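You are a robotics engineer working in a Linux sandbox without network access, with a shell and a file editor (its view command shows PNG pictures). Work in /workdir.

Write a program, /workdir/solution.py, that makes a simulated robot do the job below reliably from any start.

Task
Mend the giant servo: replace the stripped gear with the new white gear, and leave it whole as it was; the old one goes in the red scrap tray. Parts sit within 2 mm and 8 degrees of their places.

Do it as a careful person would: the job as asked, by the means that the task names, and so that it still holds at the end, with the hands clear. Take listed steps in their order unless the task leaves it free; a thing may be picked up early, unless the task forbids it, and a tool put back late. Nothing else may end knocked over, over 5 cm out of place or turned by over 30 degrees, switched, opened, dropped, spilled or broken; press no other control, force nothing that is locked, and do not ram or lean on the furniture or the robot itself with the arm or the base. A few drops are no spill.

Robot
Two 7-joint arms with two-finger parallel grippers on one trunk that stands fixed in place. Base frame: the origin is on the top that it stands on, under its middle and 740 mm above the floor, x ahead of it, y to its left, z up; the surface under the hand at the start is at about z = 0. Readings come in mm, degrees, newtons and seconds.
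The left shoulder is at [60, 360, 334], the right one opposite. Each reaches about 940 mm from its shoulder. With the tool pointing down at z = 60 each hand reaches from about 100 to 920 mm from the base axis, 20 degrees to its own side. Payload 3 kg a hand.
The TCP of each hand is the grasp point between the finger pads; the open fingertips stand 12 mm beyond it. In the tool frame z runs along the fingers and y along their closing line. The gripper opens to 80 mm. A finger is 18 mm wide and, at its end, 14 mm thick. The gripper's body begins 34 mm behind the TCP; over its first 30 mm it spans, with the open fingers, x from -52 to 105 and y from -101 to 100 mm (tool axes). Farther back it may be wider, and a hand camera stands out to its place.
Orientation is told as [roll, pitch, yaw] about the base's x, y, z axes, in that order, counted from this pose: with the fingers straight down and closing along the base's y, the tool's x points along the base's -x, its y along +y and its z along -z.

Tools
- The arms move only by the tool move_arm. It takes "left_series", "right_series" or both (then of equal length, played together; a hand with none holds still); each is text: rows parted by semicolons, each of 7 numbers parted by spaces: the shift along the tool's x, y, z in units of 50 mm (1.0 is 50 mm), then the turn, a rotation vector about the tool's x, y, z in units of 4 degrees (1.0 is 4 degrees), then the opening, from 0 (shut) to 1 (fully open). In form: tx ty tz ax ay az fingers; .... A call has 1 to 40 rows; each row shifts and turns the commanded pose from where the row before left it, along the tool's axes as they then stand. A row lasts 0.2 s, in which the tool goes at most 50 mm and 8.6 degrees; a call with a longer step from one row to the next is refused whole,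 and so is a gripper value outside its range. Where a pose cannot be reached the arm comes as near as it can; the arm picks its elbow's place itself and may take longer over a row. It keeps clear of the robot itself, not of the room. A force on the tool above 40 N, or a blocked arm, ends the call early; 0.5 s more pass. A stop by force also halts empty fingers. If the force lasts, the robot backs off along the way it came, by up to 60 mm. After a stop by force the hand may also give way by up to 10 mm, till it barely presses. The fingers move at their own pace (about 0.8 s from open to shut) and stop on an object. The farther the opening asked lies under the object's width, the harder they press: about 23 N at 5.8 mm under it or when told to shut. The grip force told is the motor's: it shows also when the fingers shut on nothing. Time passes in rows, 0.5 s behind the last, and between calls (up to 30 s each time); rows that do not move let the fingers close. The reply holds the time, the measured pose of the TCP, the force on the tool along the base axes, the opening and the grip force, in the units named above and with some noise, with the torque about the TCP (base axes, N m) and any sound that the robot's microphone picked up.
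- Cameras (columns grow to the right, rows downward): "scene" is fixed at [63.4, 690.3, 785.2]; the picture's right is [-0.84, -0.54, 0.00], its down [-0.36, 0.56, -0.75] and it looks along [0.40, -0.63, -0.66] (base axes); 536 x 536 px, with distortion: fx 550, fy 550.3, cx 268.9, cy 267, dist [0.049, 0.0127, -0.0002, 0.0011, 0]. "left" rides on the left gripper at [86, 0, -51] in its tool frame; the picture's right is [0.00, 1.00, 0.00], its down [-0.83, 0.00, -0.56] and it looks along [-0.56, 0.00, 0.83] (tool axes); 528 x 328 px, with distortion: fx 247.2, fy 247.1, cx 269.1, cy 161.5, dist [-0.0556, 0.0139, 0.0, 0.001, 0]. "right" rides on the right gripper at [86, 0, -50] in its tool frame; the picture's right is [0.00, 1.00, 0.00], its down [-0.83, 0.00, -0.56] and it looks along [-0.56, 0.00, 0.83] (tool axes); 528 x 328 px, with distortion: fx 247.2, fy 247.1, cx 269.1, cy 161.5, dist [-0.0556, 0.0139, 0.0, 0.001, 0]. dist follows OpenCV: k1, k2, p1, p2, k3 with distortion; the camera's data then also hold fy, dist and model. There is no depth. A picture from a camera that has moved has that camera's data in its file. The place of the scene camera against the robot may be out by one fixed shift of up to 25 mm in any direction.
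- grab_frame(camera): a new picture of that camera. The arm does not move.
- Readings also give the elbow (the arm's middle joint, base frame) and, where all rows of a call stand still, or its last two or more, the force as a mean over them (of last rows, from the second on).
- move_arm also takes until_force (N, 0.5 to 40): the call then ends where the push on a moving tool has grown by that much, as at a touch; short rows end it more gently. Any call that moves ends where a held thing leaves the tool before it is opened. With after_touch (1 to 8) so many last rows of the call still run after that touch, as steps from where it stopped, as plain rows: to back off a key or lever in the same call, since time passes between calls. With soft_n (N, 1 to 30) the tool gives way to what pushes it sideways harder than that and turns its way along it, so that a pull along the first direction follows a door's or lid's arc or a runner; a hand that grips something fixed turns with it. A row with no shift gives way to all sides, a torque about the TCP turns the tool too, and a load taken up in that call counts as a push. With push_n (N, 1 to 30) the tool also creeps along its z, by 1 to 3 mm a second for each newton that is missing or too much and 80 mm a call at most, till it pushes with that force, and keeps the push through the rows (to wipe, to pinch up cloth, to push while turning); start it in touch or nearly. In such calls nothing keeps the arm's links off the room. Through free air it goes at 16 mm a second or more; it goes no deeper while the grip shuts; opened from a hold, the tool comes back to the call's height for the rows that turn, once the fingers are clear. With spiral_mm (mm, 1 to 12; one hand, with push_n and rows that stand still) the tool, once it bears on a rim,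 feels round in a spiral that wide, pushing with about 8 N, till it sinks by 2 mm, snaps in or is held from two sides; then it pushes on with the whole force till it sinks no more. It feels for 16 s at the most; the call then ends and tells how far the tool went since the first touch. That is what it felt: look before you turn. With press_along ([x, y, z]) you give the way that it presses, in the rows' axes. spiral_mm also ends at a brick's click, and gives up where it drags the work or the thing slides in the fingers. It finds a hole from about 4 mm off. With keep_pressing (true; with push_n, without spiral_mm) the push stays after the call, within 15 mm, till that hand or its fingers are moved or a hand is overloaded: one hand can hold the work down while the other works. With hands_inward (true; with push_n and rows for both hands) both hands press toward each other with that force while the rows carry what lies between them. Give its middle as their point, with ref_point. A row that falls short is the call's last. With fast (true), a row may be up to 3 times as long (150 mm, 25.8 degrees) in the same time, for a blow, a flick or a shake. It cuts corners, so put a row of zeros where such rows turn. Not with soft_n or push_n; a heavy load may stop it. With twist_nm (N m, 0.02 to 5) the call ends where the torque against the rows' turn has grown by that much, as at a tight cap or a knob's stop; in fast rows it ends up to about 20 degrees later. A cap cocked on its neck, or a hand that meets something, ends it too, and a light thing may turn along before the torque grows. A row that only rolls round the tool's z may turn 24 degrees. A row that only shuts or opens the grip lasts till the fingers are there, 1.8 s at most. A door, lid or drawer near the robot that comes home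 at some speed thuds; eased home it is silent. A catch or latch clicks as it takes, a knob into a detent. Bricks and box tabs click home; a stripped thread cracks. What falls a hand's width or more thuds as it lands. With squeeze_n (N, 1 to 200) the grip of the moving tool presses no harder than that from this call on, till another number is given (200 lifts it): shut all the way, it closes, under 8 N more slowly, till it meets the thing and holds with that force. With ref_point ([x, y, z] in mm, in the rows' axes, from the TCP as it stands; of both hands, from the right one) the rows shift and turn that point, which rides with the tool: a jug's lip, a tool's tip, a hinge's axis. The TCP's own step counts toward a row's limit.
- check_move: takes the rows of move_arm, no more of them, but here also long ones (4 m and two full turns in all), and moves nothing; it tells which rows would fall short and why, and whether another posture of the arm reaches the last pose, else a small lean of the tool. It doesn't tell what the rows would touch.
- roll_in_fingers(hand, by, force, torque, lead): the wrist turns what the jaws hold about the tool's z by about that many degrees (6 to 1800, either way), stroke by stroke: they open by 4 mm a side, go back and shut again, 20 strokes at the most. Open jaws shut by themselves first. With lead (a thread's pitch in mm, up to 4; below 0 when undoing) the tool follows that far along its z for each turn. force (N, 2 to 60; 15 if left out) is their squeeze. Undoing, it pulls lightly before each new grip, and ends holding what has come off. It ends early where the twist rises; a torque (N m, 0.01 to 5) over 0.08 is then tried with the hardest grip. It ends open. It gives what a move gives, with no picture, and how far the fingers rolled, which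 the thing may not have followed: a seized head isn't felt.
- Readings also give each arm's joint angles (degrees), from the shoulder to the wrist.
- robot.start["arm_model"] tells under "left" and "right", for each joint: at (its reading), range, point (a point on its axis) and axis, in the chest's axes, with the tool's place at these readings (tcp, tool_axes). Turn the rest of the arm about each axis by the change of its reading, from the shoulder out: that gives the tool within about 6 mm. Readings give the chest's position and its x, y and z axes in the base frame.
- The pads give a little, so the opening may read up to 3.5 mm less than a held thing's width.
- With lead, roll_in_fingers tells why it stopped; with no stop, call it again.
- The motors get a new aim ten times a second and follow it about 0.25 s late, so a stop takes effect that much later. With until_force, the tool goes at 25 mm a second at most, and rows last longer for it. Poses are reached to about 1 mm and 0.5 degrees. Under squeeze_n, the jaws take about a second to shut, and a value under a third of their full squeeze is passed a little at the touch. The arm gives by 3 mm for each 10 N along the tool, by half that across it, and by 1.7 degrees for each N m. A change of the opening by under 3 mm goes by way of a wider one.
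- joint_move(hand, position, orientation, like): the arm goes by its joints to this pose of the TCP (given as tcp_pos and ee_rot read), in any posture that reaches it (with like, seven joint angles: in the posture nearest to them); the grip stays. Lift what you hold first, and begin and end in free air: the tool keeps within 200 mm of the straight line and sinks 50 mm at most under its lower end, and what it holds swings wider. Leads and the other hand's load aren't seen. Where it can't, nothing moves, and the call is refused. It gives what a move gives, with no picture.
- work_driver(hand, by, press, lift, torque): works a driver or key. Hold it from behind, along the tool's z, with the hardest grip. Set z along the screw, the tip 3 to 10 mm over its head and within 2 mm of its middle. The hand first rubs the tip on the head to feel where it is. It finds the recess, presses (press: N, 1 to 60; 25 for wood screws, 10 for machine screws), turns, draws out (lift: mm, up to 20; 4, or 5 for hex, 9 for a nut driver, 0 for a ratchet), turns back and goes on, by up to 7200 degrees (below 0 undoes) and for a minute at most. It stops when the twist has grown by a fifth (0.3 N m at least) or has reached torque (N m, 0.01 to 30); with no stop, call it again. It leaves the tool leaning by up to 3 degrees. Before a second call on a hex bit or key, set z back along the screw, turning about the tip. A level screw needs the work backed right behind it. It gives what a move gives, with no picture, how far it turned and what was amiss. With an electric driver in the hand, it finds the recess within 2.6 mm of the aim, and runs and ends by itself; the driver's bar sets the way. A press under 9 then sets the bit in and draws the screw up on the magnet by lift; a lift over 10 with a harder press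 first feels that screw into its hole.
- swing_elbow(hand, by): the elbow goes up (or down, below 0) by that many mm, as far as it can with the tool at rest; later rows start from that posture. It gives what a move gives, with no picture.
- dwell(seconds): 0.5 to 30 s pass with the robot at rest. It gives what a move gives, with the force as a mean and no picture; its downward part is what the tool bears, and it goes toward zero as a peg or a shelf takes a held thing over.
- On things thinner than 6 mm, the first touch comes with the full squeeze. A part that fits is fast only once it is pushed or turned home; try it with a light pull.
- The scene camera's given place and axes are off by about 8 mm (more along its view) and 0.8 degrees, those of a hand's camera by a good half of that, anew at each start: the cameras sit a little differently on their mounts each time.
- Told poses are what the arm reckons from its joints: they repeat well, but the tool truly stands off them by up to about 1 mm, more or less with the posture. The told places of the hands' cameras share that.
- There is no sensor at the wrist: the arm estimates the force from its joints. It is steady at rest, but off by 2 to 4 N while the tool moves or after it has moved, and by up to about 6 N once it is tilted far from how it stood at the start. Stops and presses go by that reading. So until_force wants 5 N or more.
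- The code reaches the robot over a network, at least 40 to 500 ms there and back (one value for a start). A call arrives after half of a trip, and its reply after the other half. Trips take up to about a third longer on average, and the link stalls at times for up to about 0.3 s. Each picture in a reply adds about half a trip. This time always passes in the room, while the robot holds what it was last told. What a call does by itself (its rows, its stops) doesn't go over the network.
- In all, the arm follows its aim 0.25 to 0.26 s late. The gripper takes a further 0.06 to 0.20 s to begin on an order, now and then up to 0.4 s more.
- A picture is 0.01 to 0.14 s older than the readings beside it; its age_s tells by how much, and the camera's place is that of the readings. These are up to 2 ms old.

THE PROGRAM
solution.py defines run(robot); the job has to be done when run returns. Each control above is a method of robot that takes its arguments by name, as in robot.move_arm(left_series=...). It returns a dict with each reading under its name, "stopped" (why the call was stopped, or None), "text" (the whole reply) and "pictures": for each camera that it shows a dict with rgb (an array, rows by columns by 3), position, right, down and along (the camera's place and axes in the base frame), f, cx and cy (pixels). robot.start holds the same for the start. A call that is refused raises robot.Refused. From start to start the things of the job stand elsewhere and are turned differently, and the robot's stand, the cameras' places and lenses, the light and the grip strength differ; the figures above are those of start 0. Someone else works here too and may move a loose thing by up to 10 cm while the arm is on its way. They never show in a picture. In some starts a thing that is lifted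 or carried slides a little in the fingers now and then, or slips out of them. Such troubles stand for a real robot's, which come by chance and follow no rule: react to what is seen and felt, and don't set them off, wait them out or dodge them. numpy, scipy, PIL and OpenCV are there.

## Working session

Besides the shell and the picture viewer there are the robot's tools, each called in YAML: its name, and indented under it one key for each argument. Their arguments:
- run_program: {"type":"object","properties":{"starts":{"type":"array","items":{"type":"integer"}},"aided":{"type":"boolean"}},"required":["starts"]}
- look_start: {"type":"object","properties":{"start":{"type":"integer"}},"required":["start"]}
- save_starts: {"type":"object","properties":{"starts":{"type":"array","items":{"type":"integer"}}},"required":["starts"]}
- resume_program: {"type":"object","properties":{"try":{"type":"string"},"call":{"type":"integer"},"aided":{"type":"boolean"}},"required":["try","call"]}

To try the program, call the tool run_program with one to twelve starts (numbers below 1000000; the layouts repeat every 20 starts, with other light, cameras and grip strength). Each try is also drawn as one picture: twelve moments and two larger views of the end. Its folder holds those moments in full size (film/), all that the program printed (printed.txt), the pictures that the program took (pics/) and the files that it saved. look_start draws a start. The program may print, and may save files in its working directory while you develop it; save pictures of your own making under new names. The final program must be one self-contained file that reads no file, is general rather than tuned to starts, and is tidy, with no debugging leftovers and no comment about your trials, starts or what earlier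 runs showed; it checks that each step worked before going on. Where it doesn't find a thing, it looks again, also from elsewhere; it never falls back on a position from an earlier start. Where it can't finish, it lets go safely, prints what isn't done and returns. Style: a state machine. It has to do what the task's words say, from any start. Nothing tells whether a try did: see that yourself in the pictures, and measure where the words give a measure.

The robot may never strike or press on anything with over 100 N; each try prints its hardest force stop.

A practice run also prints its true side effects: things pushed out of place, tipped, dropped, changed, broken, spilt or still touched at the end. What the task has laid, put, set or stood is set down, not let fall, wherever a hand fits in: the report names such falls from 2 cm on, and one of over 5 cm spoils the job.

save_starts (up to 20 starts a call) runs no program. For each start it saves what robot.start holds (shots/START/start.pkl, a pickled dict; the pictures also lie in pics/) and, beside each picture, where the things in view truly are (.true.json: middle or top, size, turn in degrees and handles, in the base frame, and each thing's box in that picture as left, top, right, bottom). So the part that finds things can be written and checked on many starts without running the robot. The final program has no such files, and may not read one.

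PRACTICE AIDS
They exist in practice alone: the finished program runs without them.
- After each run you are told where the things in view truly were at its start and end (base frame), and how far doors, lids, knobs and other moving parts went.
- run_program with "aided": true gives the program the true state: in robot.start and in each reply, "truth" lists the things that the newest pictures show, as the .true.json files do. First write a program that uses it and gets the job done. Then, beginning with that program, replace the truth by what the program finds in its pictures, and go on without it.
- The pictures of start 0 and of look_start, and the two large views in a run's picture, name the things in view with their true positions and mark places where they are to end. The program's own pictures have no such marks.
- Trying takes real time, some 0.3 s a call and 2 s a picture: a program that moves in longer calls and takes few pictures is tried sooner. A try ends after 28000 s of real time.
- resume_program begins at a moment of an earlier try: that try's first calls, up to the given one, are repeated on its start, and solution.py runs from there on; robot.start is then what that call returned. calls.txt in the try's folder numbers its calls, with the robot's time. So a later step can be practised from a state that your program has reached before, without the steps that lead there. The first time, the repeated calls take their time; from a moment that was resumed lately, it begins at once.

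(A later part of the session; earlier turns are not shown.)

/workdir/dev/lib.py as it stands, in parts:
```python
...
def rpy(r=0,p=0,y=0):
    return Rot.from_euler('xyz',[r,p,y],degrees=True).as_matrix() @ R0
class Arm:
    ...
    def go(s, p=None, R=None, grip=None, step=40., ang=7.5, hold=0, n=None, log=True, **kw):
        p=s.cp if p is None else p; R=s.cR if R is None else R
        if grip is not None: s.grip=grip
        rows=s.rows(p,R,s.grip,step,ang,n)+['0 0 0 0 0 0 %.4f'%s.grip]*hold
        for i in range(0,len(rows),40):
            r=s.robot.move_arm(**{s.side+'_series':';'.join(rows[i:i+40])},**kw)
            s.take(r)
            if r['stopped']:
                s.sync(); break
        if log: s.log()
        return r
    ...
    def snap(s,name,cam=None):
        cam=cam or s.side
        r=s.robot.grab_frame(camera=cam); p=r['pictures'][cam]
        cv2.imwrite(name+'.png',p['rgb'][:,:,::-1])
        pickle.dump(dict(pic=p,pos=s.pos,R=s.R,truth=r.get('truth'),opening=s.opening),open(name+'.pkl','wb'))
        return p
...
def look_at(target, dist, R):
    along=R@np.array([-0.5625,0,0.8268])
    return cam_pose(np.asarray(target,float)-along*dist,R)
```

run_program:
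  starts: [0]
  aided: true

```text
start 0: the program ran to its end; ended at 22 s after 23 calls; force stops 0; side effects: none; picture: runs/002_start0/film.png
truly, at the start (base frame, mm): white gear middle [287.0, 30.0, 27.0], turned -90.0 degrees; gear cover middle [357.0, 190.0, 89.0], turned -90.0 degrees; red servo arm middle [357.0, 206.0, 117.0], turned -90.0 degrees; red scrap tray top [377.0, 25.0, 16.0], turned 62.0 degrees; servo leaflet middle [638.0, 114.0, 133.0], turned -90.0 degrees; red scrap tray middle [377.0, 25.0, 23.0], turned 62.0 degrees; clamped giant servo middle [357.0, 190.0, 66.0], turned -90.0 degrees; servo project board middle [357.0, 190.0, 14.0], turned -90.0 degrees
truly, at the end (base frame, mm): white gear middle [287.0, 30.0, 27.0], turned -90.0 degrees; gear cover middle [357.0, 190.0, 89.0], turned -90.0 degrees; red servo arm middle [357.0, 206.0, 117.0], turned -90.0 degrees; red scrap tray top [377.0, 25.0, 16.0], turned 62.0 degrees; clamped giant servo middle [357.0, 190.0, 66.0], turned -90.0 degrees; servo project board middle [357.0, 190.0, 14.0], turned -90.0 degrees; red scrap tray middle [377.0, 25.0, 23.0], turned 62.0 degrees; servo leaflet middle [638.0, 114.0, 133.0], turned -90.0 degrees
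'chest axes', 'truth', 'pictures']) dict_keys([])
 t=4.6 left cmd [420. 250. 330.] pos [419.8 249.7 330.5] [0.1, -29.2, 0.3] F [-2.6  1.5  0.5] T [-0.17, -0.14, -0.02] op 79.9 gf 0.1   ["left joints allow a turn about the tool's z of: [270.0, -140.0]"]
 t=6.2 left cmd [475.8 114.  247.2] pos [475.6 113.7 246.8] [0.1, -29.0, 0.3] F [-1.9  2.  -1.4] T [-0.34, -0.34, -0.06] op 79.9 gf 0.0   ["left joints allow a turn about the tool's z of: [280.0, -130.0]"]
 t=7.9 left cmd [601.  250.  249.7] pos [601.4 250.2 249. ] [0.1, -28.9, 0.0] F [-2.5  2.1 -0.8] T [-0.32, -0.31, 0.0] op 79.9 gf 0.1   ["left joints allow a turn about the tool's z of: [270.0, -150.0]"]
 t=9.3 left cmd [601.  160.  249.7] pos [601.  159.6 249. ] [0.2, -29.0, 0.2] F [-1.3  1.7  0.5] T [-0.25, 0.04, -0.09] op 79.9 gf 0.0   ["left joints allow a turn about the tool's z of: [280.0, -60.0]"]
 t=10.6 left cmd [601.   70.  249.7] pos [601.3  69.6 249.3] [0.1, -28.9, 0.1] F [-1.4  1.8 -1.2] T [-0.17, -0.17, 0.04] op 79.9 gf 0.1   ["left joints allow a turn about the tool's z of: [290.0, -50.0]"]
 t=11.9 left cmd [601.  -20.  249.7] pos [601.1 -20.  248.9] [0.2, -28.9, 0.1] F [-1.7  1.5 -0.9] T [-0.23, -0.35, 0.06] op 79.9 gf 0.2   ["left joints allow a turn about the tool's z of: [290.0, -40.0]"]
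 t=14.3 left cmd [566.  250.  179.7] pos [564.9 250.7 178.9] [-0.1, -29.1, 0.0] F [-1.1  0.6 -1.3] T [-0.1, -0.3, -0.02] op 79.9 gf 0.0   ["left joints allow a turn about the tool's z of: [290.0, -40.0]"]
 t=15.6 left cmd [566.  160.  179.7] pos [565.6 159.7 178.9] [0.1, -28.9, 0.1] F [-1.7  2.  -1.2] T [-0.21, -0.13, -0.18] op 79.9 gf 0.2   ["left joints allow a turn about the tool's z of: [290.0, -30.0]"]
 t=16.9 left cmd [566.   70.  179.7] pos [565.2  69.7 179.5] [0.2, -28.9, 0.1] F [-1.5  0.8 -0.5] T [0.0, -0.05, -0.09] op 79.9 gf 0.1   ["left joints allow a turn about the tool's z of: [300.0, -30.0]"]
 t=18.3 left cmd [566.  -20.  179.7] pos [565.7 -19.6 179.2] [0.2, -28.9, 0.1] F [-1.   0.9 -1.1] T [-0.12, -0.15, 0.18] op 79.9 gf 0.2   ["left joints allow a turn about the tool's z of: [300.0, -30.0]"]
 t=20.7 left cmd [400. 190. 300.] pos [399.3 189.4 299.5] [-0.2, -0.2, -0.1] F [0.  0.8 0. ] T [-0.08, -0.17, 0.06] op 79.9 gf 0.1   ["left joints allow a turn about the tool's z of: [290.0, -80.0]"]
 t=22.1 left cmd [347.4 190.  189.6] pos [346.3 190.5 188.9] [0.1, 0.0, -0.1] F [-1.2  0.2 -0.9] T [0.14, -0.26, 0.06] op 79.9 gf 0.1   ["left joints allow a turn about the tool's z of: [290.0, -80.0]"]
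```

```bash
cd /workdir; ls . runs/002_start0 runs/002_start0/*/; head -c 2500 runs/002_start0/printed.txt; cat runs/002_start0/calls.txt | head -5 | cut -c1-300
```

```text
.:
dev
pics
runs
shots
solution.py
start0

runs/002_start0:
calls.txt
film
film.png
leaf_00.pkl
leaf_00.png
leaf_01.pkl
leaf_01.png
leaf_02.pkl
leaf_02.png
leaf_03.pkl
leaf_03.png
leaf_10.pkl
leaf_10.png
leaf_11.pkl
leaf_11.png
leaf_12.pkl
leaf_12.png
leaf_13.pkl
leaf_13.png
leaf_all.pkl
leaf_all.png
pics
printed.txt
servo0.pkl
servo0.png
solution.py

runs/002_start0/film/:
00_0s.png
01_0s.png
02_6s.png
03_6s.png
04_12s.png
05_12s.png
06_17s.png
07_17s.png
08_22s.png
09_22s.png
10_22s.png
11_22s.png

runs/002_start0/pics/:
000_left.json
000_left.png
000_right.json
000_right.png
000_scene.json
000_scene.png
005_left.json
005_left.png
007_left.json
007_left.png
009_left.json
009_left.png
011_left.json
011_left.png
014_left.json
014_left.png
016_left.json
016_left.png
018_left.json
018_left.png
021_left.json
021_left.png
023_left.json
023_left.png
027_left.json
027_left.png
/workdir/runs/002_start0 ['.link', 'solution.py', 'printed.txt', 'pics']
 t=2.6 right cmd [ 400. -300.  350.] pos [ 398.8 -300.1  349.2] [0.2, -0.1, 0.1] F [0.5 0.4 1.8] T [-0.16, 0.0, 0.01] op 79.9 gf 0.1   ["right joints allow a turn about the tool's z of: [160.0, -270.0]"]
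time: 2.6
left_tcp_pos: [444.5, 500.0, 375.8]
left_ee_rot: [-0.1, 0.0, 0.1]
left_ft_force: [-0.4, 0.4, -1.2]
left_wrist_torque: [0.09, -0.07, -0.03]
left_opening: 79.9
left_grasp_force: 0.0
left_joint angles: [-19.4, -26.1, -0.6, 138.7, -0.2, 67.4, -19.7]
left_elbow: [-2.0, 338.9, 653.9]
right_tcp_pos: [398.8, -300.1, 349.2]
right_ee_rot: [0.2, -0.1, 0.1]
right_ft_force: [0.5, 0.4, 1.8]
right_wrist_torque: [-0.16, 0.0, 0.01]
right_opening: 79.9
right_grasp_force: 0.1
right_joint angles: [20.2, -38.5, -9.1, 151.5, -6.0, 66.6, 15.2]
right_elbow: [-59.9, -417.8, 632.0]
right joints allow a turn about the tool's z of: [160.0, -270.0]
chest position: [0.1, 0.1, 334.1]
chest axes: [[1.0, -0.0001, 0.0], [0.0001, 1.0, 0.0], [0.0, 0.0, 1.0]]
dict_keys(['stopped', 'text', 'time', 'left_tcp_pos', 'left_ee_rot', 'left_ft_force', 'left_wrist_torque', 'left_opening', 'left_grasp_force', 'left_joint angles', 'left_elbow', 'right_tcp_pos', 'right_ee_rot', 'right_ft_force', 'right_wrist_torque', 'right_opening', 'right_grasp_force', 'right_joint angles', 'right_elbow', "right joints allow a turn about the tool's z of", 'chest position', 'chest axes', 'truth', 'pictures']) dict_keys([])
 t=4.6 left cmd [420. 250. 330.] pos [419.8 249.7 330.5] [0.1, -29.2, 0.3] F [-2.6  1.5  0.5] T [-0.17, -0.14, -0.02] op 79.9 gf 0.1   ["left joints allow a turn about the tool's z of: [270.0, -140.0]"]
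 t=6.2 left cmd [475.8 114.  247.2] pos [475.6 113.7 246.8] [0.1, -29.0, 0.3] F [-1.9  2.  -1.4] T [-0.34, -0.34, -0.06] op 79.9 gf 0.0   ["left joints allow a turn about the tool's z of: [280.0, -130.0]"]
 t=7.9 left cmd [601.  250.  249.7] pos [601.4 250.2 249. ] [0.1, -28.9, 0.0] F [-2.5  2.1 -0.8] T [-0.32, -0.31, 0.0] op 79.9 gf 0.1   ["left joints allow a turn about the tool's z of: [270.0, -150.0]"]
 t=9.3 left cmd [601.  160.  249.7] pos [601.  159.6 249. ] [0.2, -29.0, 0.2] F [-1.3  1.7  0.5] T [-0.25, 0.04, -0.09] op 79.9 gf 0.0   ["left joints allow a turn about the tool's z of: [280.0, -60.0]"]
 t=10.6 left cmd [601.   70.  249.7] pos [601.3  69.6 249.3] [0.1, -28.9, 0.1] F [-1.4  1.8 -1.2] T [-0.17, -0.17, 0.04] op 79.9 gf 0.1   ["left joints allow a turn about the tool's z of: [290.0, -50.0]"]
 t=11.9 left 1 2.6 s move_arm
2 4.6 s move_arm
3 6.2 s move_arm
4 6.3 s grab_frame
5 7.9 s move_arm
```

```bash
cd /workdir; cat > dev/mont.py <<'EOF'
import sys,cv2,numpy as np
# usage: mont.py out cols scale rot crop files...
out,cols,sc,rot=sys.argv[1],int(sys.argv[2]),float(sys.argv[3]),int(sys.argv[4])
crop=None if sys.argv[5]=='-' else [int(v) for v in sys.argv[5].split(',')]
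ims=[]
for f in sys.argv[6:]:
    im=cv2.imread(f)
    if crop: im=im[crop[1]:crop[3],crop[0]:crop[2]]
    if rot: im=im[::-1,::-1]
    im=cv2.resize(im,None,fx=sc,fy=sc,interpolation=cv2.INTER_CUBIC if sc>1 else cv2.INTER_AREA)
    im=np.ascontiguousarray(im)
    cv2.putText(im,'/'.join(f.split('/')[-2:])[-30:-4],(3,12),0,0.42,(0,255,255),1)
    ims.append(im)
h=max(i.shape[0] for i in ims); w=max(i.shape[1] for i in ims)
ims=[np.pad(i,((0,h-i.shape[0]),(0,w-i.shape[1]),(0,0))) for i in ims]
while len(ims)%cols: ims.append(np.zeros_like(ims[0]))
cv2.imwrite(out,np.vstack([np.hstack(ims[i:i+cols]) for i in range(0,len(ims),cols)]))
EOF
d=runs/002_start0; python3 dev/mont.py /tmp/m.png 2 1.8 1 - $d/leaf_all.png $d/servo0.png $d/leaf_00.png $d/leaf_02.png $d/leaf_10.png $d/leaf_12.png
```

```text
(no output)
```

View /tmp/m.png

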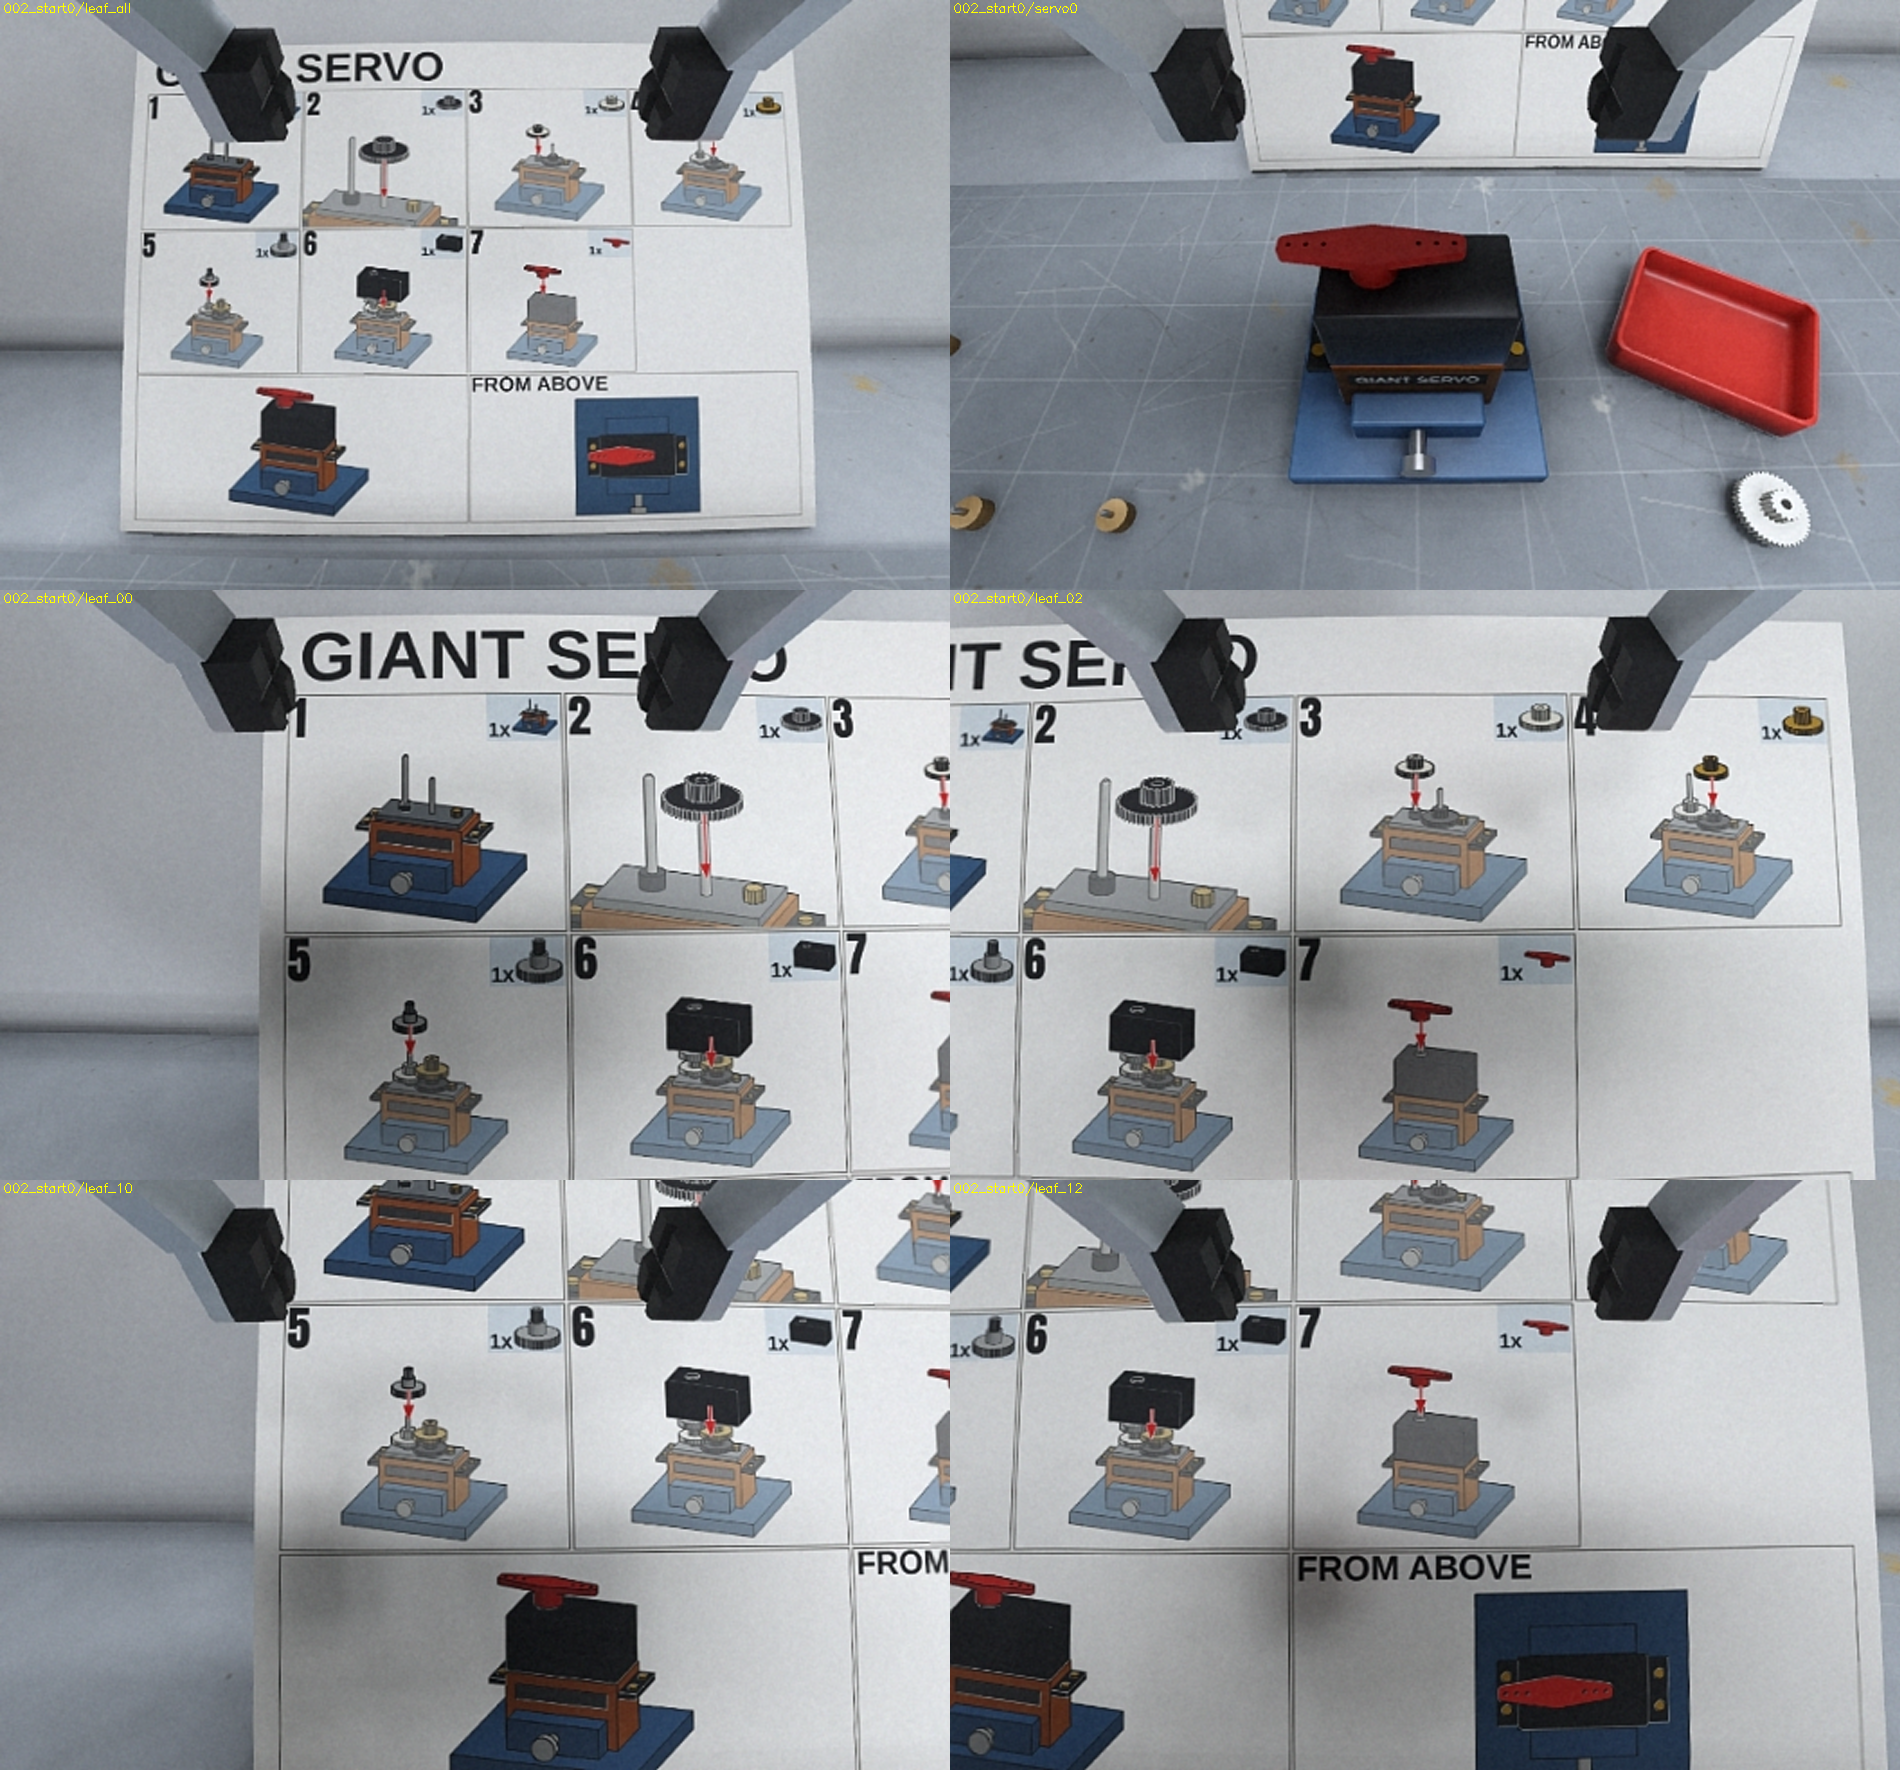

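```bash
cd /workdir; sed -i "s/extra=\[l for l in r\['text'\].split('\\\\n') if not l.startswith(('time','left_','right_','chest'))\]/extra=[l for l in r['text'].split('\\\\n') if not l.startswith(('time','left_','right_','chest','left joints','right joints'))]/" dev/lib.py; grep -n extra= dev/lib.py
cat > dev/e2.py <<'EOF'
def tr(r):
    for t in r.get('truth') or []:
        if 'centre' in t and not any(k in t['name'] for k in ('leaflet','board','clamped','tray')): print('   T',t['name'],t['centre'],t['size'],t['yaw'],t['tilt'],t['foot_top_z'])
def run(robot):
    L=Arm(robot,'left'); Rr=Arm(robot,'right')
    Rr.go([350,-400,350],log=False)
    S=np.array([357,190,0.])
    R=rpy(0,0,-90)
    L.go([357,400,250],R)
    L.go(look_at(S+[-30,230,12],220,R),R); L.snap('posts_a')
    L.go(look_at(S+[-70,150,20],130,R),R); L.snap('posts_b')
    L.go(S+[0,100,170],R)
    L.go(S+[0,16,150],R); L.snap('servo_a')
    L.go(S+[-70,-160,170],R)
    L.go(S+[-70,-160,70],R); L.snap('white_a')
    L.go(S+[-70,-160,170],R)
    L.go(S+[0,16,150],R,grip=0.5)
    L.go(S+[0,16,124],R,step=10); L.snap('arm_a')
    L.go(grip=0,hold=4); L.snap('arm_b')
    for k in range(5):
        L.go(L.cp+[0,0,4],step=2)
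    L.go(L.cp+[0,0,20]); L.snap('arm_c'); L.snap('arm_c_scene','scene')
    tr(robot.grab_frame(camera='scene'))
EOF
cat dev/lib.py dev/e2.py > solution.py
```

```text
37:        extra=[l for l in r['text'].split('\n') if not l.startswith(('time','left_','right_','chest','left joints','right joints'))]
```

run_program:
  starts: [0]
  aided: true

```text
start 0: the program ran to its end; ended at 28 s after 27 calls; force stops 0; side effects: none; picture: runs/003_start0/film.png
truly, at the start (base frame, mm): white gear middle [287.0, 30.0, 27.0], turned -90.0 degrees; gear cover middle [357.0, 190.0, 89.0], turned -90.0 degrees; red servo arm middle [357.0, 206.0, 117.0], turned -90.0 degrees; red scrap tray top [377.0, 25.0, 16.0], turned 62.0 degrees; servo leaflet middle [638.0, 114.0, 133.0], turned -90.0 degrees; red scrap tray middle [377.0, 25.0, 23.0], turned 62.0 degrees; clamped giant servo middle [357.0, 190.0, 66.0], turned -90.0 degrees; servo project board middle [357.0, 190.0, 14.0], turned -90.0 degrees
truly, at the end (base frame, mm): white gear middle [287.0, 30.0, 27.0], turned -90.0 degrees; gear cover middle [357.0, 190.0, 89.0], turned -90.0 degrees; red servo arm middle [357.0, 206.0, 117.0], turned -90.0 degrees; red scrap tray top [377.0, 25.0, 16.0], turned 62.0 degrees; clamped giant servo middle [357.0, 190.0, 66.0], turned -90.0 degrees; servo project board middle [357.0, 190.0, 14.0], turned -90.0 degrees; servo leaflet middle [638.0, 114.0, 133.0], turned -90.0 degrees; red scrap tray middle [377.0, 25.0, 23.0], turned 62.0 degrees; white signal plug middle [387.0, -592.0, 5.0], turned -90.0 degrees
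.3 142.4] [0.0, 0.1, -89.9] F [-1.   0.1  0.4] T [-0.02, -0.16, 0.09] op 79.9 gf 0.1   
 t=9.1 left cmd [287.  327.1  76.5] pos [324.3 447.4 137.4] [0.0, 0.2, -89.8] F [ 0.2 -0.1  0.3] T [-0.03, -0.11, -0.1] op 79.9 gf 0.0   ["left hand out of reach, approached as far as the arm can: row 1 (row 1: the arm would meet the robot's body; short by 26.0 mm and 0.0 degrees)"]
 t=10.8 left cmd [357. 290. 170.] pos [393.9 409.8 230.7] [-0.1, 0.2, -89.9] F [-0.6  0.6 -0.3] T [-0.06, -0.16, 0.06] op 79.9 gf 0.0   
 t=11.9 left cmd [357. 206. 150.] pos [394.3 325.7 210.7] [-0.1, 0.4, -89.8] F [-0.8  0.7 -0.2] T [-0.09, -0.29, 0.1] op 79.9 gf 0.1   
 t=13.7 left cmd [287.  30. 170.] pos [323.5 149.9 231.3] [0.1, 0.4, -89.8] F [-0.2  1.1 -0.3] T [0.0, -0.07, 0.02] op 79.9 gf 0.0   
 t=14.9 left cmd [287.  30.  70.] pos [323.8 150.4 130.6] [-0.1, 0.2, -89.8] F [ 0.  -0.2  0.1] T [-0.11, -0.12, 0.01] op 79.9 gf 0.1   
 t=16.2 left cmd [287.  30. 170.] pos [324.1 150.4 230.6] [0.0, 0.1, -89.9] F [-0.4 -1.5 -0.6] T [0.17, -0.09, 0.05] op 79.9 gf 0.0   
 t=17.8 left cmd [357. 206. 150.] pos [393.8 326.2 211.3] [0.0, -0.1, -89.9] F [-0.3  0.7  0.2] T [0.02, -0.13, 0.0] op 40.0 gf 0.1   
 t=19.0 left cmd [357. 206. 124.] pos [394.1 326.6 184.3] [0.0, 0.2, -89.9] F [-0.1 -0.4  0.6] T [0.18, -0.11, 0.09] op 40.0 gf 0.1   
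 t=21.1 left cmd [357. 206. 124.] pos [394.1 326.7 184.5] [0.0, 0.2, -89.9] F [-0.3  0.1  0.1] T [0.11, -0.15, 0.1] op 0.0 gf 18.2   
 t=22.2 left cmd [357. 206. 128.] pos [394.  326.7 188.4] [0.0, 0.1, -89.8] F [-0.8  0.5 -0.8] T [0.08, -0.19, 0.0] op 0.0 gf 18.5   
 t=23.4 left cmd [357. 206. 132.] pos [394.1 326.  192.7] [0.0, 0.2, -89.9] F [-0.6 -0.5 -1.4] T [0.17, -0.24, -0.04] op 0.0 gf 18.1   
 t=24.4 left cmd [357. 206. 136.] pos [394.8 325.8 197. ] [0.0, 0.1, -89.9] F [-0.7 -0.2 -1.7] T [0.22, -0.21, 0.0] op 0.0 gf 18.3   
 t=25.4 left cmd [357. 206. 140.] pos [393.9 326.4 200.2] [0.0, 0.2, -89.9] F [-0.7  0.  -1.5] T [0.18, -0.18, 0.0] op 0.0 gf 18.2   
 t=26.4 left cmd [357. 206. 144.] pos [394.  326.1 204.7] [0.0, 0.1, -89.9] F [-0.2 -0.2 -0.7] T [0.12, 0.02, 0.05] op 0.0 gf 18.4   
 t=27.2 left cmd [357. 206. 164.] pos [393.7 326.1 225.2] [0.1, 0.2, -89.9] F [-0.1  0.1  0.5] T [-0.02, -0.05, 0.01] op 0.0 gf 18.0   
   T white gear [287.0, 30.0, 27.0] [30.0, 30.0, 13.0] -90.0 0 [20.0, 33.0]
   T gear cover [357.0, 190.0, 89.0] [73.0, 40.0, 38.0] -90.0 0 [70.0, 108.0]
   T red servo arm [357.0, 206.0, 117.0] [64.0, 18.0, 14.0] -90.0 0 [110.0, 124.0]
```

```bash
cd /workdir; head -4 runs/003_start0/printed.txt
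```

```text
 t=6.5 left cmd [357. 400. 250.] pos [357.  399.4 249.9] [0.0, 0.2, -90.1] F [ 0.  -0.6 -0.8] T [0.09, 0.04, 0.14] op 79.9 gf 0.0   
 t=8.1 left cmd [327.  457.8 142.9] pos [326.2 457.3 142.4] [0.0, 0.1, -89.9] F [-1.   0.1  0.4] T [-0.02, -0.16, 0.09] op 79.9 gf 0.1   
 t=9.1 left cmd [287.  327.1  76.5] pos [324.3 447.4 137.4] [0.0, 0.2, -89.8] F [ 0.2 -0.1  0.3] T [-0.03, -0.11, -0.1] op 79.9 gf 0.0   ["left hand out of reach, approached as far as the arm can: row 1 (row 1: the arm would meet the robot's body; short by 26.0 mm and 0.0 degrees)"]
 t=10.8 left cmd [357. 290. 170.] pos [393.9 409.8 230.7] [-0.1, 0.2, -89.9] F [-0.6  0.6 -0.3] T [-0.06, -0.16, 0.06] op 79.9 gf 0.0   
```

View /workdir/runs/003_start0/film.png

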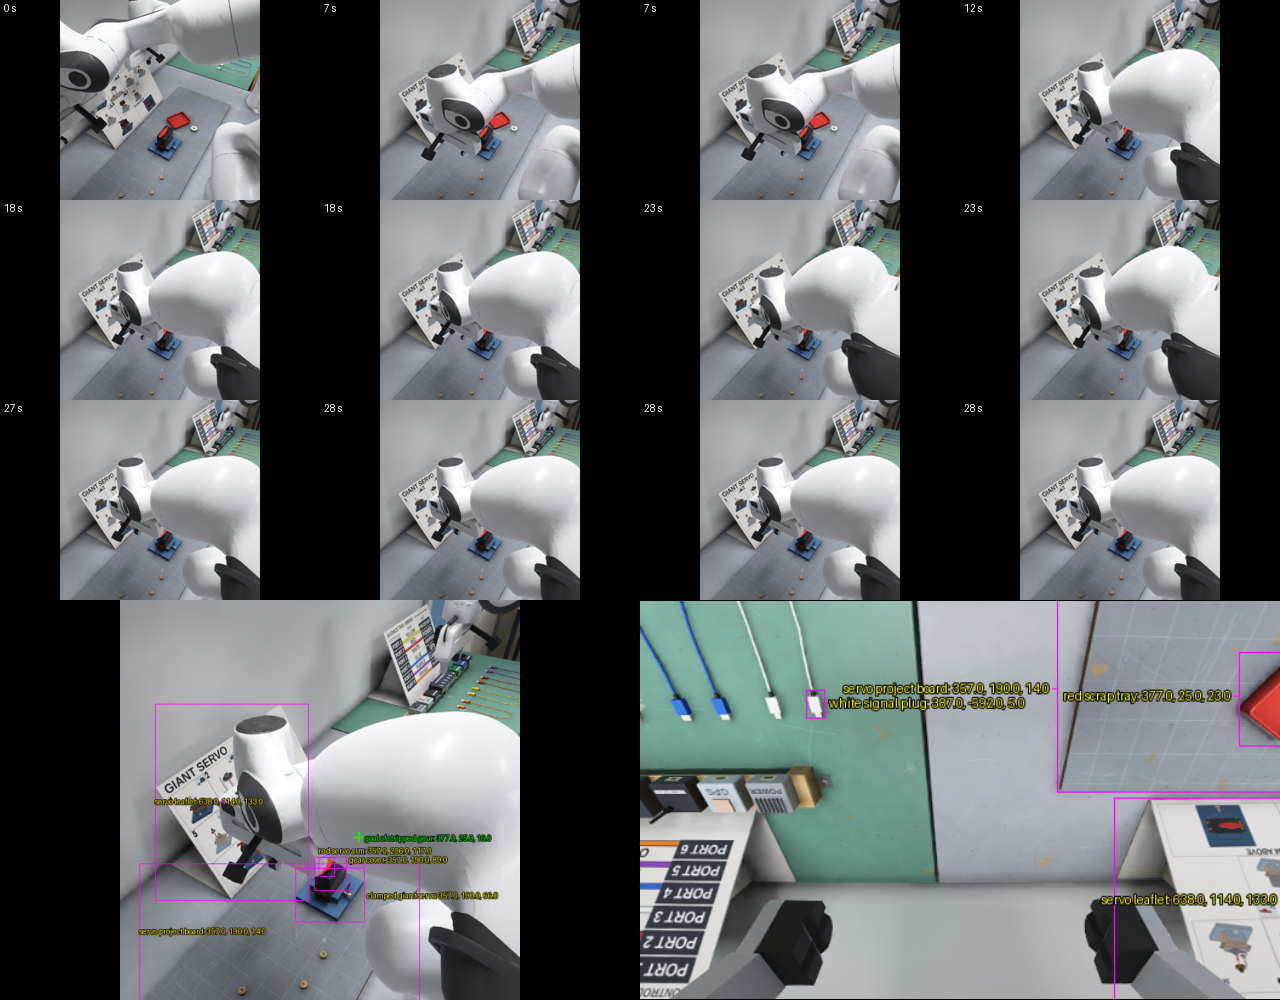

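```bash
cd /workdir; python3 - <<'EOF'
s=open('dev/lib.py').read()
s=s.replace("if r['stopped']:\n","if r['stopped'] or 'out of reach' in r['text']:\n")
s+='''
def tr(r):
    for t in r.get('truth') or []:
        if 'centre' in t and not any(k in t['name'] for k in ('leaflet','board','clamped','tray','plug')): print('   T',t['name'],t['centre'],t['size'],t['yaw'],t['tilt'],t['foot_top_z'])
'''
open('dev/lib.py','w').write(s)
EOF
cat > dev/e2.py <<'EOF'
def reach(robot,L,pts,R):
    cp,cR=L.cp.copy(),L.cR.copy()
    rows=[]
    for p in pts: rows+=L.rows(p,R,1,n=1)
    L.cp,L.cR=cp,cR
    r=robot.check_move(**{L.side+'_series':';'.join(rows)})
    return r
def run(robot):
    L=Arm(robot,'left'); Rr=Arm(robot,'right')
    Rr.go([350,-400,350],log=False)
    S=np.array([357,190,0.])
    R=rpy(0,0,-90)
    L.go([400,300,250],R)
    r=reach(robot,L,[[400,300,150],[400,300,22]],R); print(r)
    r=reach(robot,L,[[240,300,150],[240,300,22]],R); print(r['text'])
    L.go(look_at(S+[0,230,12],240,R),R); L.snap('posts_a')
    L.go(S+[0,100,170],R)
    L.go(S+[0,16,150],R); L.snap('servo_a')
    L.go(S+[-70,-160,170],R)
    L.go(S+[-70,-160,70],R); L.snap('white_a')
    L.go(S+[-70,-160,170],R)
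    L.go(S+[0,16,150],R,grip=0.5)
    L.go(S+[0,16,124],R,step=10); L.snap('arm_a')
    L.go(grip=0,hold=4); L.snap('arm_b')
    for k in range(5):
        L.go(L.cp+[0,0,4],step=2)
    L.go(L.cp+[0,0,20]); L.snap('arm_c'); L.snap('arm_c_scene','scene')
    tr(robot.grab_frame(camera='scene'))
EOF
cat dev/lib.py dev/e2.py > solution.py
```

```text
(no output)
```

run_program:
  starts: [0]
  aided: true

```text
start 0: the program ran to its end; ended at 27 s after 27 calls; force stops 0; side effects: gears arm is still touched; picture: runs/004_start0/film.png
truly, at the start (base frame, mm): white gear middle [287.0, 30.0, 27.0], turned -90.0 degrees; gear cover middle [357.0, 190.0, 89.0], turned -90.0 degrees; red servo arm middle [357.0, 206.0, 117.0], turned -90.0 degrees; red scrap tray top [377.0, 25.0, 16.0], turned 62.0 degrees; servo leaflet middle [638.0, 114.0, 133.0], turned -90.0 degrees; red scrap tray middle [377.0, 25.0, 23.0], turned 62.0 degrees; clamped giant servo middle [357.0, 190.0, 66.0], turned -90.0 degrees; servo project board middle [357.0, 190.0, 14.0], turned -90.0 degrees
truly, at the end (base frame, mm): white gear middle [287.0, 30.0, 27.0], turned -90.0 degrees; output gear middle [357.0, 206.0, 106.0], turned -90.0 degrees; gear cover middle [357.0, 190.0, 89.0], turned -90.0 degrees; red servo arm middle [357.0, 206.0, 157.0], turned -90.0 degrees; red scrap tray top [377.0, 25.0, 16.0], turned 62.0 degrees; clamped giant servo middle [357.0, 190.0, 66.0], turned -90.0 degrees; servo project board middle [357.0, 190.0, 14.0], turned -90.0 degrees; red scrap tray middle [377.0, 25.0, 23.0], turned 62.0 degrees; servo leaflet middle [638.0, 114.0, 133.0], turned -90.0 degrees; white signal plug middle [387.0, -592.0, 5.0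], turned -90.0 degrees
ear posture reaches the last pose from here; it does with the tool turned by [0.0, 15.0, 0.0] degrees about the base axes)
 t=8.3 left cmd [357.  469.  159.4] pos [356.3 468.7 159.7] [-0.2, -0.2, -89.9] F [ 0.1 -0.8  1.2] T [0.28, -0.12, 0.03] op 79.9 gf 0.1   
 t=10.0 left cmd [357. 290. 170.] pos [356.7 290.  169.7] [-0.2, 0.4, -89.8] F [-0.8  1.7 -0.8] T [-0.23, -0.04, 0.01] op 79.9 gf 0.0   
 t=11.2 left cmd [357. 206. 150.] pos [356.9 205.9 149.5] [-0.2, 0.2, -89.8] F [ 0.5  0.1 -0.2] T [0.17, 0.01, -0.04] op 79.9 gf 0.2   
 t=12.9 left cmd [287.  30. 170.] pos [286.4  29.3 169.3] [-0.2, 0.3, -89.8] F [-1.1  0.8 -0.5] T [-0.17, -0.07, 0.06] op 79.9 gf 0.1   
 t=14.1 left cmd [287.  30.  70.] pos [287.   29.5  69.8] [-0.3, 0.2, -89.8] F [-0.8  0.2  0.8] T [-0.08, -0.21, 0.07] op 79.9 gf 0.1   
 t=15.6 left cmd [287.  30. 170.] pos [286.6  29.4 169.7] [-0.2, 0.0, -89.8] F [-0.4  0.8 -0.9] T [-0.02, -0.03, -0.11] op 79.9 gf 0.1   
 t=17.2 left cmd [357. 206. 150.] pos [356.8 206.3 150.2] [0.0, -0.3, -90.0] F [-1.3 -0.5  0. ] T [0.01, -0.28, 0.01] op 40.0 gf 0.1   
 t=18.4 left cmd [357. 206. 124.] pos [356.6 205.6 123.5] [0.1, 0.0, -90.0] F [0.7 0.1 0. ] T [0.07, -0.03, 0.24] op 40.0 gf 0.0   
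 t=20.6 left cmd [357. 206. 124.] pos [356.8 205.9 123.3] [0.0, 0.0, -90.0] F [ 0.6  0.3 -0.6] T [0.01, -0.06, 0.26] op 17.5 gf 22.9   ['heard: pop']
 t=21.7 left cmd [357. 206. 128.] pos [356.9 206.  127.6] [0.0, 0.0, -90.0] F [-0.1  0.  -1.1] T [-0.07, -0.09, 0.23] op 17.5 gf 22.7   
 t=22.7 left cmd [357. 206. 132.] pos [357.  206.  131.7] [0.1, 0.0, -90.0] F [-1.1  0.5  0.4] T [-0.18, -0.15, 0.12] op 17.5 gf 23.3   
 t=23.7 left cmd [357. 206. 136.] pos [356.9 206.1 135.5] [0.0, 0.0, -90.0] F [ 0.3  0.6 -1.2] T [-0.08, -0.1, -0.02] op 17.5 gf 22.5   
 t=24.6 left cmd [357. 206. 140.] pos [357.  205.9 140.1] [0.1, 0.0, -90.0] F [-0.1  0.4 -2.2] T [0.04, -0.12, 0.0] op 17.5 gf 23.3   
 t=25.7 left cmd [357. 206. 144.] pos [356.8 205.9 143.6] [0.0, 0.0, -90.0] F [-0.5  0.6 -1.4] T [0.06, -0.13, 0.02] op 17.5 gf 23.4   
 t=26.4 left cmd [357. 206. 164.] pos [356.9 206.  164. ] [0.1, 0.0, -90.0] F [-0.6 -1.5 -1. ] T [0.11, -0.02, 0.09] op 17.5 gf 23.1   
   T white gear [287.0, 30.0, 27.0] [30.0, 30.0, 13.0] -90.0 0 [20.0, 33.0]
   T output gear [357.0, 206.0, 106.0] [30.0, 30.0, 26.0] -90.0 0 [93.0, 119.0]
   T gear cover [357.0, 190.0, 89.0] [73.0, 40.0, 38.0] -90.0 0 [70.0, 108.0]
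   T red servo arm [357.0, 206.0, 157.0] [64.0, 18.0, 14.0] -90.0 0 [151.0, 164.0]
```

```bash
cd /workdir; d=runs/004_start0; head -3 $d/printed.txt | cut -c1-600; python3 dev/mont.py /tmp/m.png 2 1.6 1 - $d/posts_a.png $d/servo_a.png $d/white_a.png $d/arm_a.png $d/arm_b.png $d/arm_c.png
```

```text
 t=6.5 left cmd [400. 300. 250.] pos [399.6 299.3 249.3] [-0.2, 0.2, -90.1] F [ 0.  -0.5 -0.9] T [0.08, 0.05, 0.14] op 79.9 gf 0.0   
{'stopped': None, 'text': 'every row is in reach', 'every row is in reach': '', 'truth': [{'name': 'white gear', 'centre': [287.0, 30.0, 27.0], 'size': [30.0, 30.0, 13.0], 'yaw': -90.0, 'tilt': 0, 'foot_top_z': [20.0, 33.0]}, {'name': 'gear cover', 'centre': [357.0, 190.0, 89.0], 'size': [73.0, 40.0, 38.0], 'yaw': -90.0, 'tilt': 0, 'foot_top_z': [70.0, 108.0]}, {'name': 'red servo arm', 'centre': [357.0, 206.0, 117.0], 'size': [64.0, 18.0, 14.0], 'yaw': -90.0, 'tilt': 0, 'foot_top_z': [110.0, 124.0]}, {'name': 'red scrap tray', 'top': [377.0, 25.0, 16.0], 'size': [90.0, 70.0], 'yaw': 62.0}, {'
left hand would fall short: row 1, 2 (row 1: the arm would meet the robot's body; short by 78.0 mm and 0.0 degrees; no clear posture reaches the last pose from here; it does with the tool turned by [0.0, 15.0, 0.0] degrees about the base axes)
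```

View /tmp/m.png

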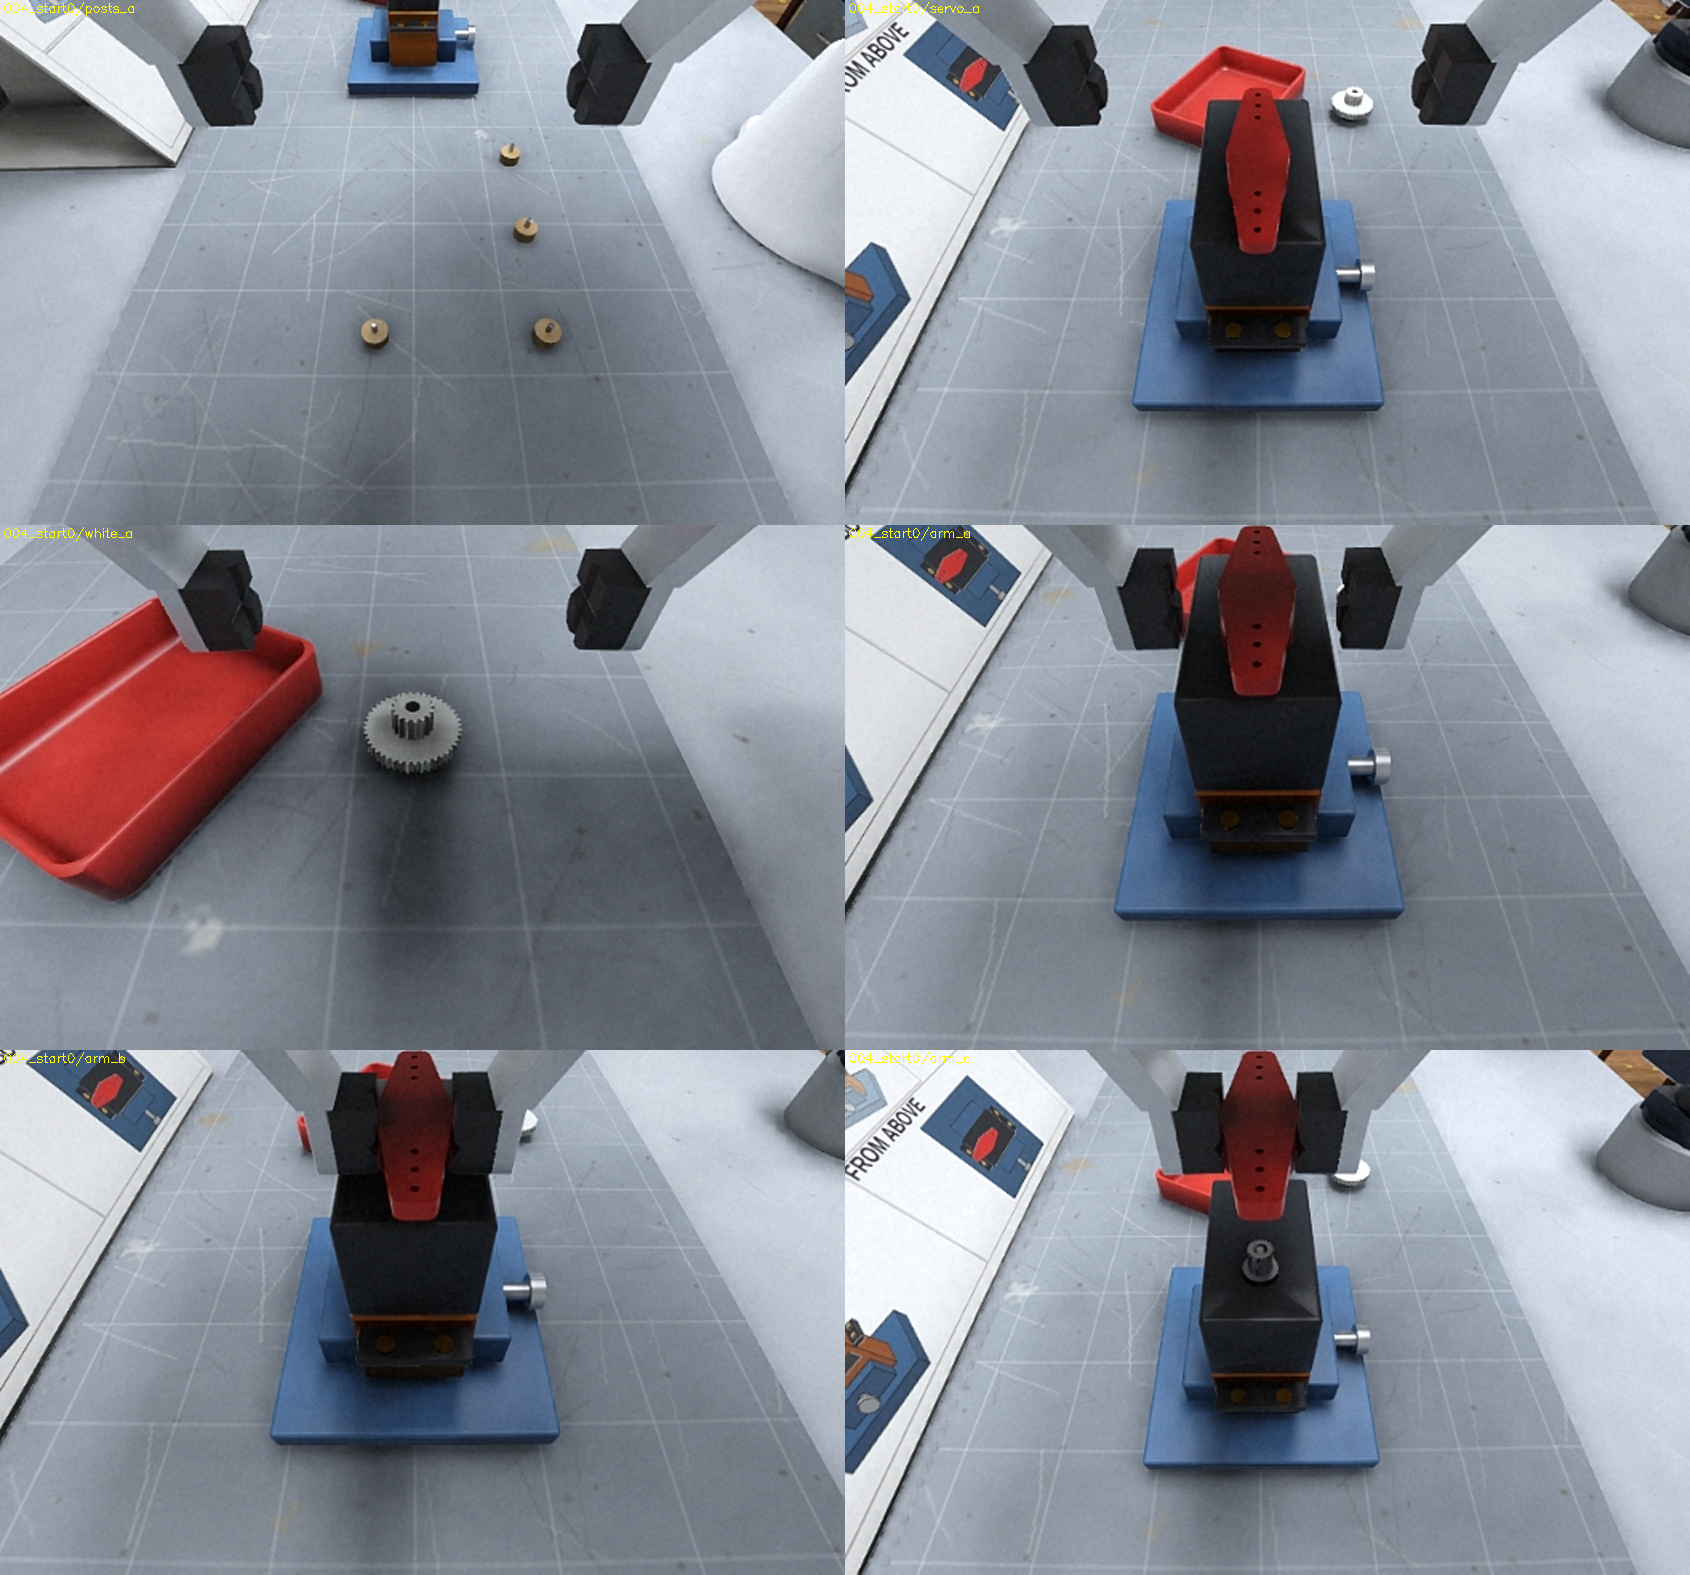

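```bash
cd /workdir; cat > dev/e3.py <<'EOF'
def run(robot):
    L=Arm(robot,'left')
    S=np.array([357,190,0.])
    R=rpy(0,0,-90)
    L.go(S+[70,220,160],R)
    L.go(S+[70,220,34],R)
    L.go(S+[70,220,22],R,until_force=5,step=2)
    L.go(grip=0.5,hold=3)
    L.go(S+[70,220,80],R); L.snap('arm_park'); tr(robot.grab_frame(camera='left'))
    L.go(S+[70,220,160],R,grip=0.8)
    L.go(S+[0,0,160],R); L.snap('cover_a')
    L.go(S+[0,0,98],R,step=15); L.snap('cover_b')
    L.go(grip=0,hold=4); L.snap('cover_c')
    for k in range(4):
        L.go(L.cp+[0,0,4],step=2)
    L.go(S+[0,0,170],step=8); L.snap('cover_d'); tr(robot.grab_frame(camera='left'))
    L.go(S+[70,130,170],R)
    L.go(S+[70,130,48],R)
    L.go(S+[70,130,36],R,until_force=5,step=2)
    L.go(grip=0.8,hold=3)
    L.go(S+[70,130,100],R); L.snap('cover_park')
    L.go(S+[70,130,160],R)
    L.go(S+[0,16,150],R,grip=1); L.snap('open_a'); tr(robot.grab_frame(camera='left'))
    R2=rpy(0,-20,0)
    L.go(S+[0,0,160],rpy(0,0,0))
    L.go(look_at(S+[0,0,90],130,R2),R2); L.snap('open_b'); tr(robot.grab_frame(camera='left'))
    R2=rpy(0,-35,0)
    L.go(look_at(S+[0,0,90],130,R2),R2); L.snap('open_c'); tr(robot.grab_frame(camera='left'))
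    L.go(S+[0,0,160],rpy(0,0,0))
    L.go(S+[0,16,150],R,grip=1)
EOF
cat dev/lib.py dev/e3.py > solution.py
```

```text
(no output)
```

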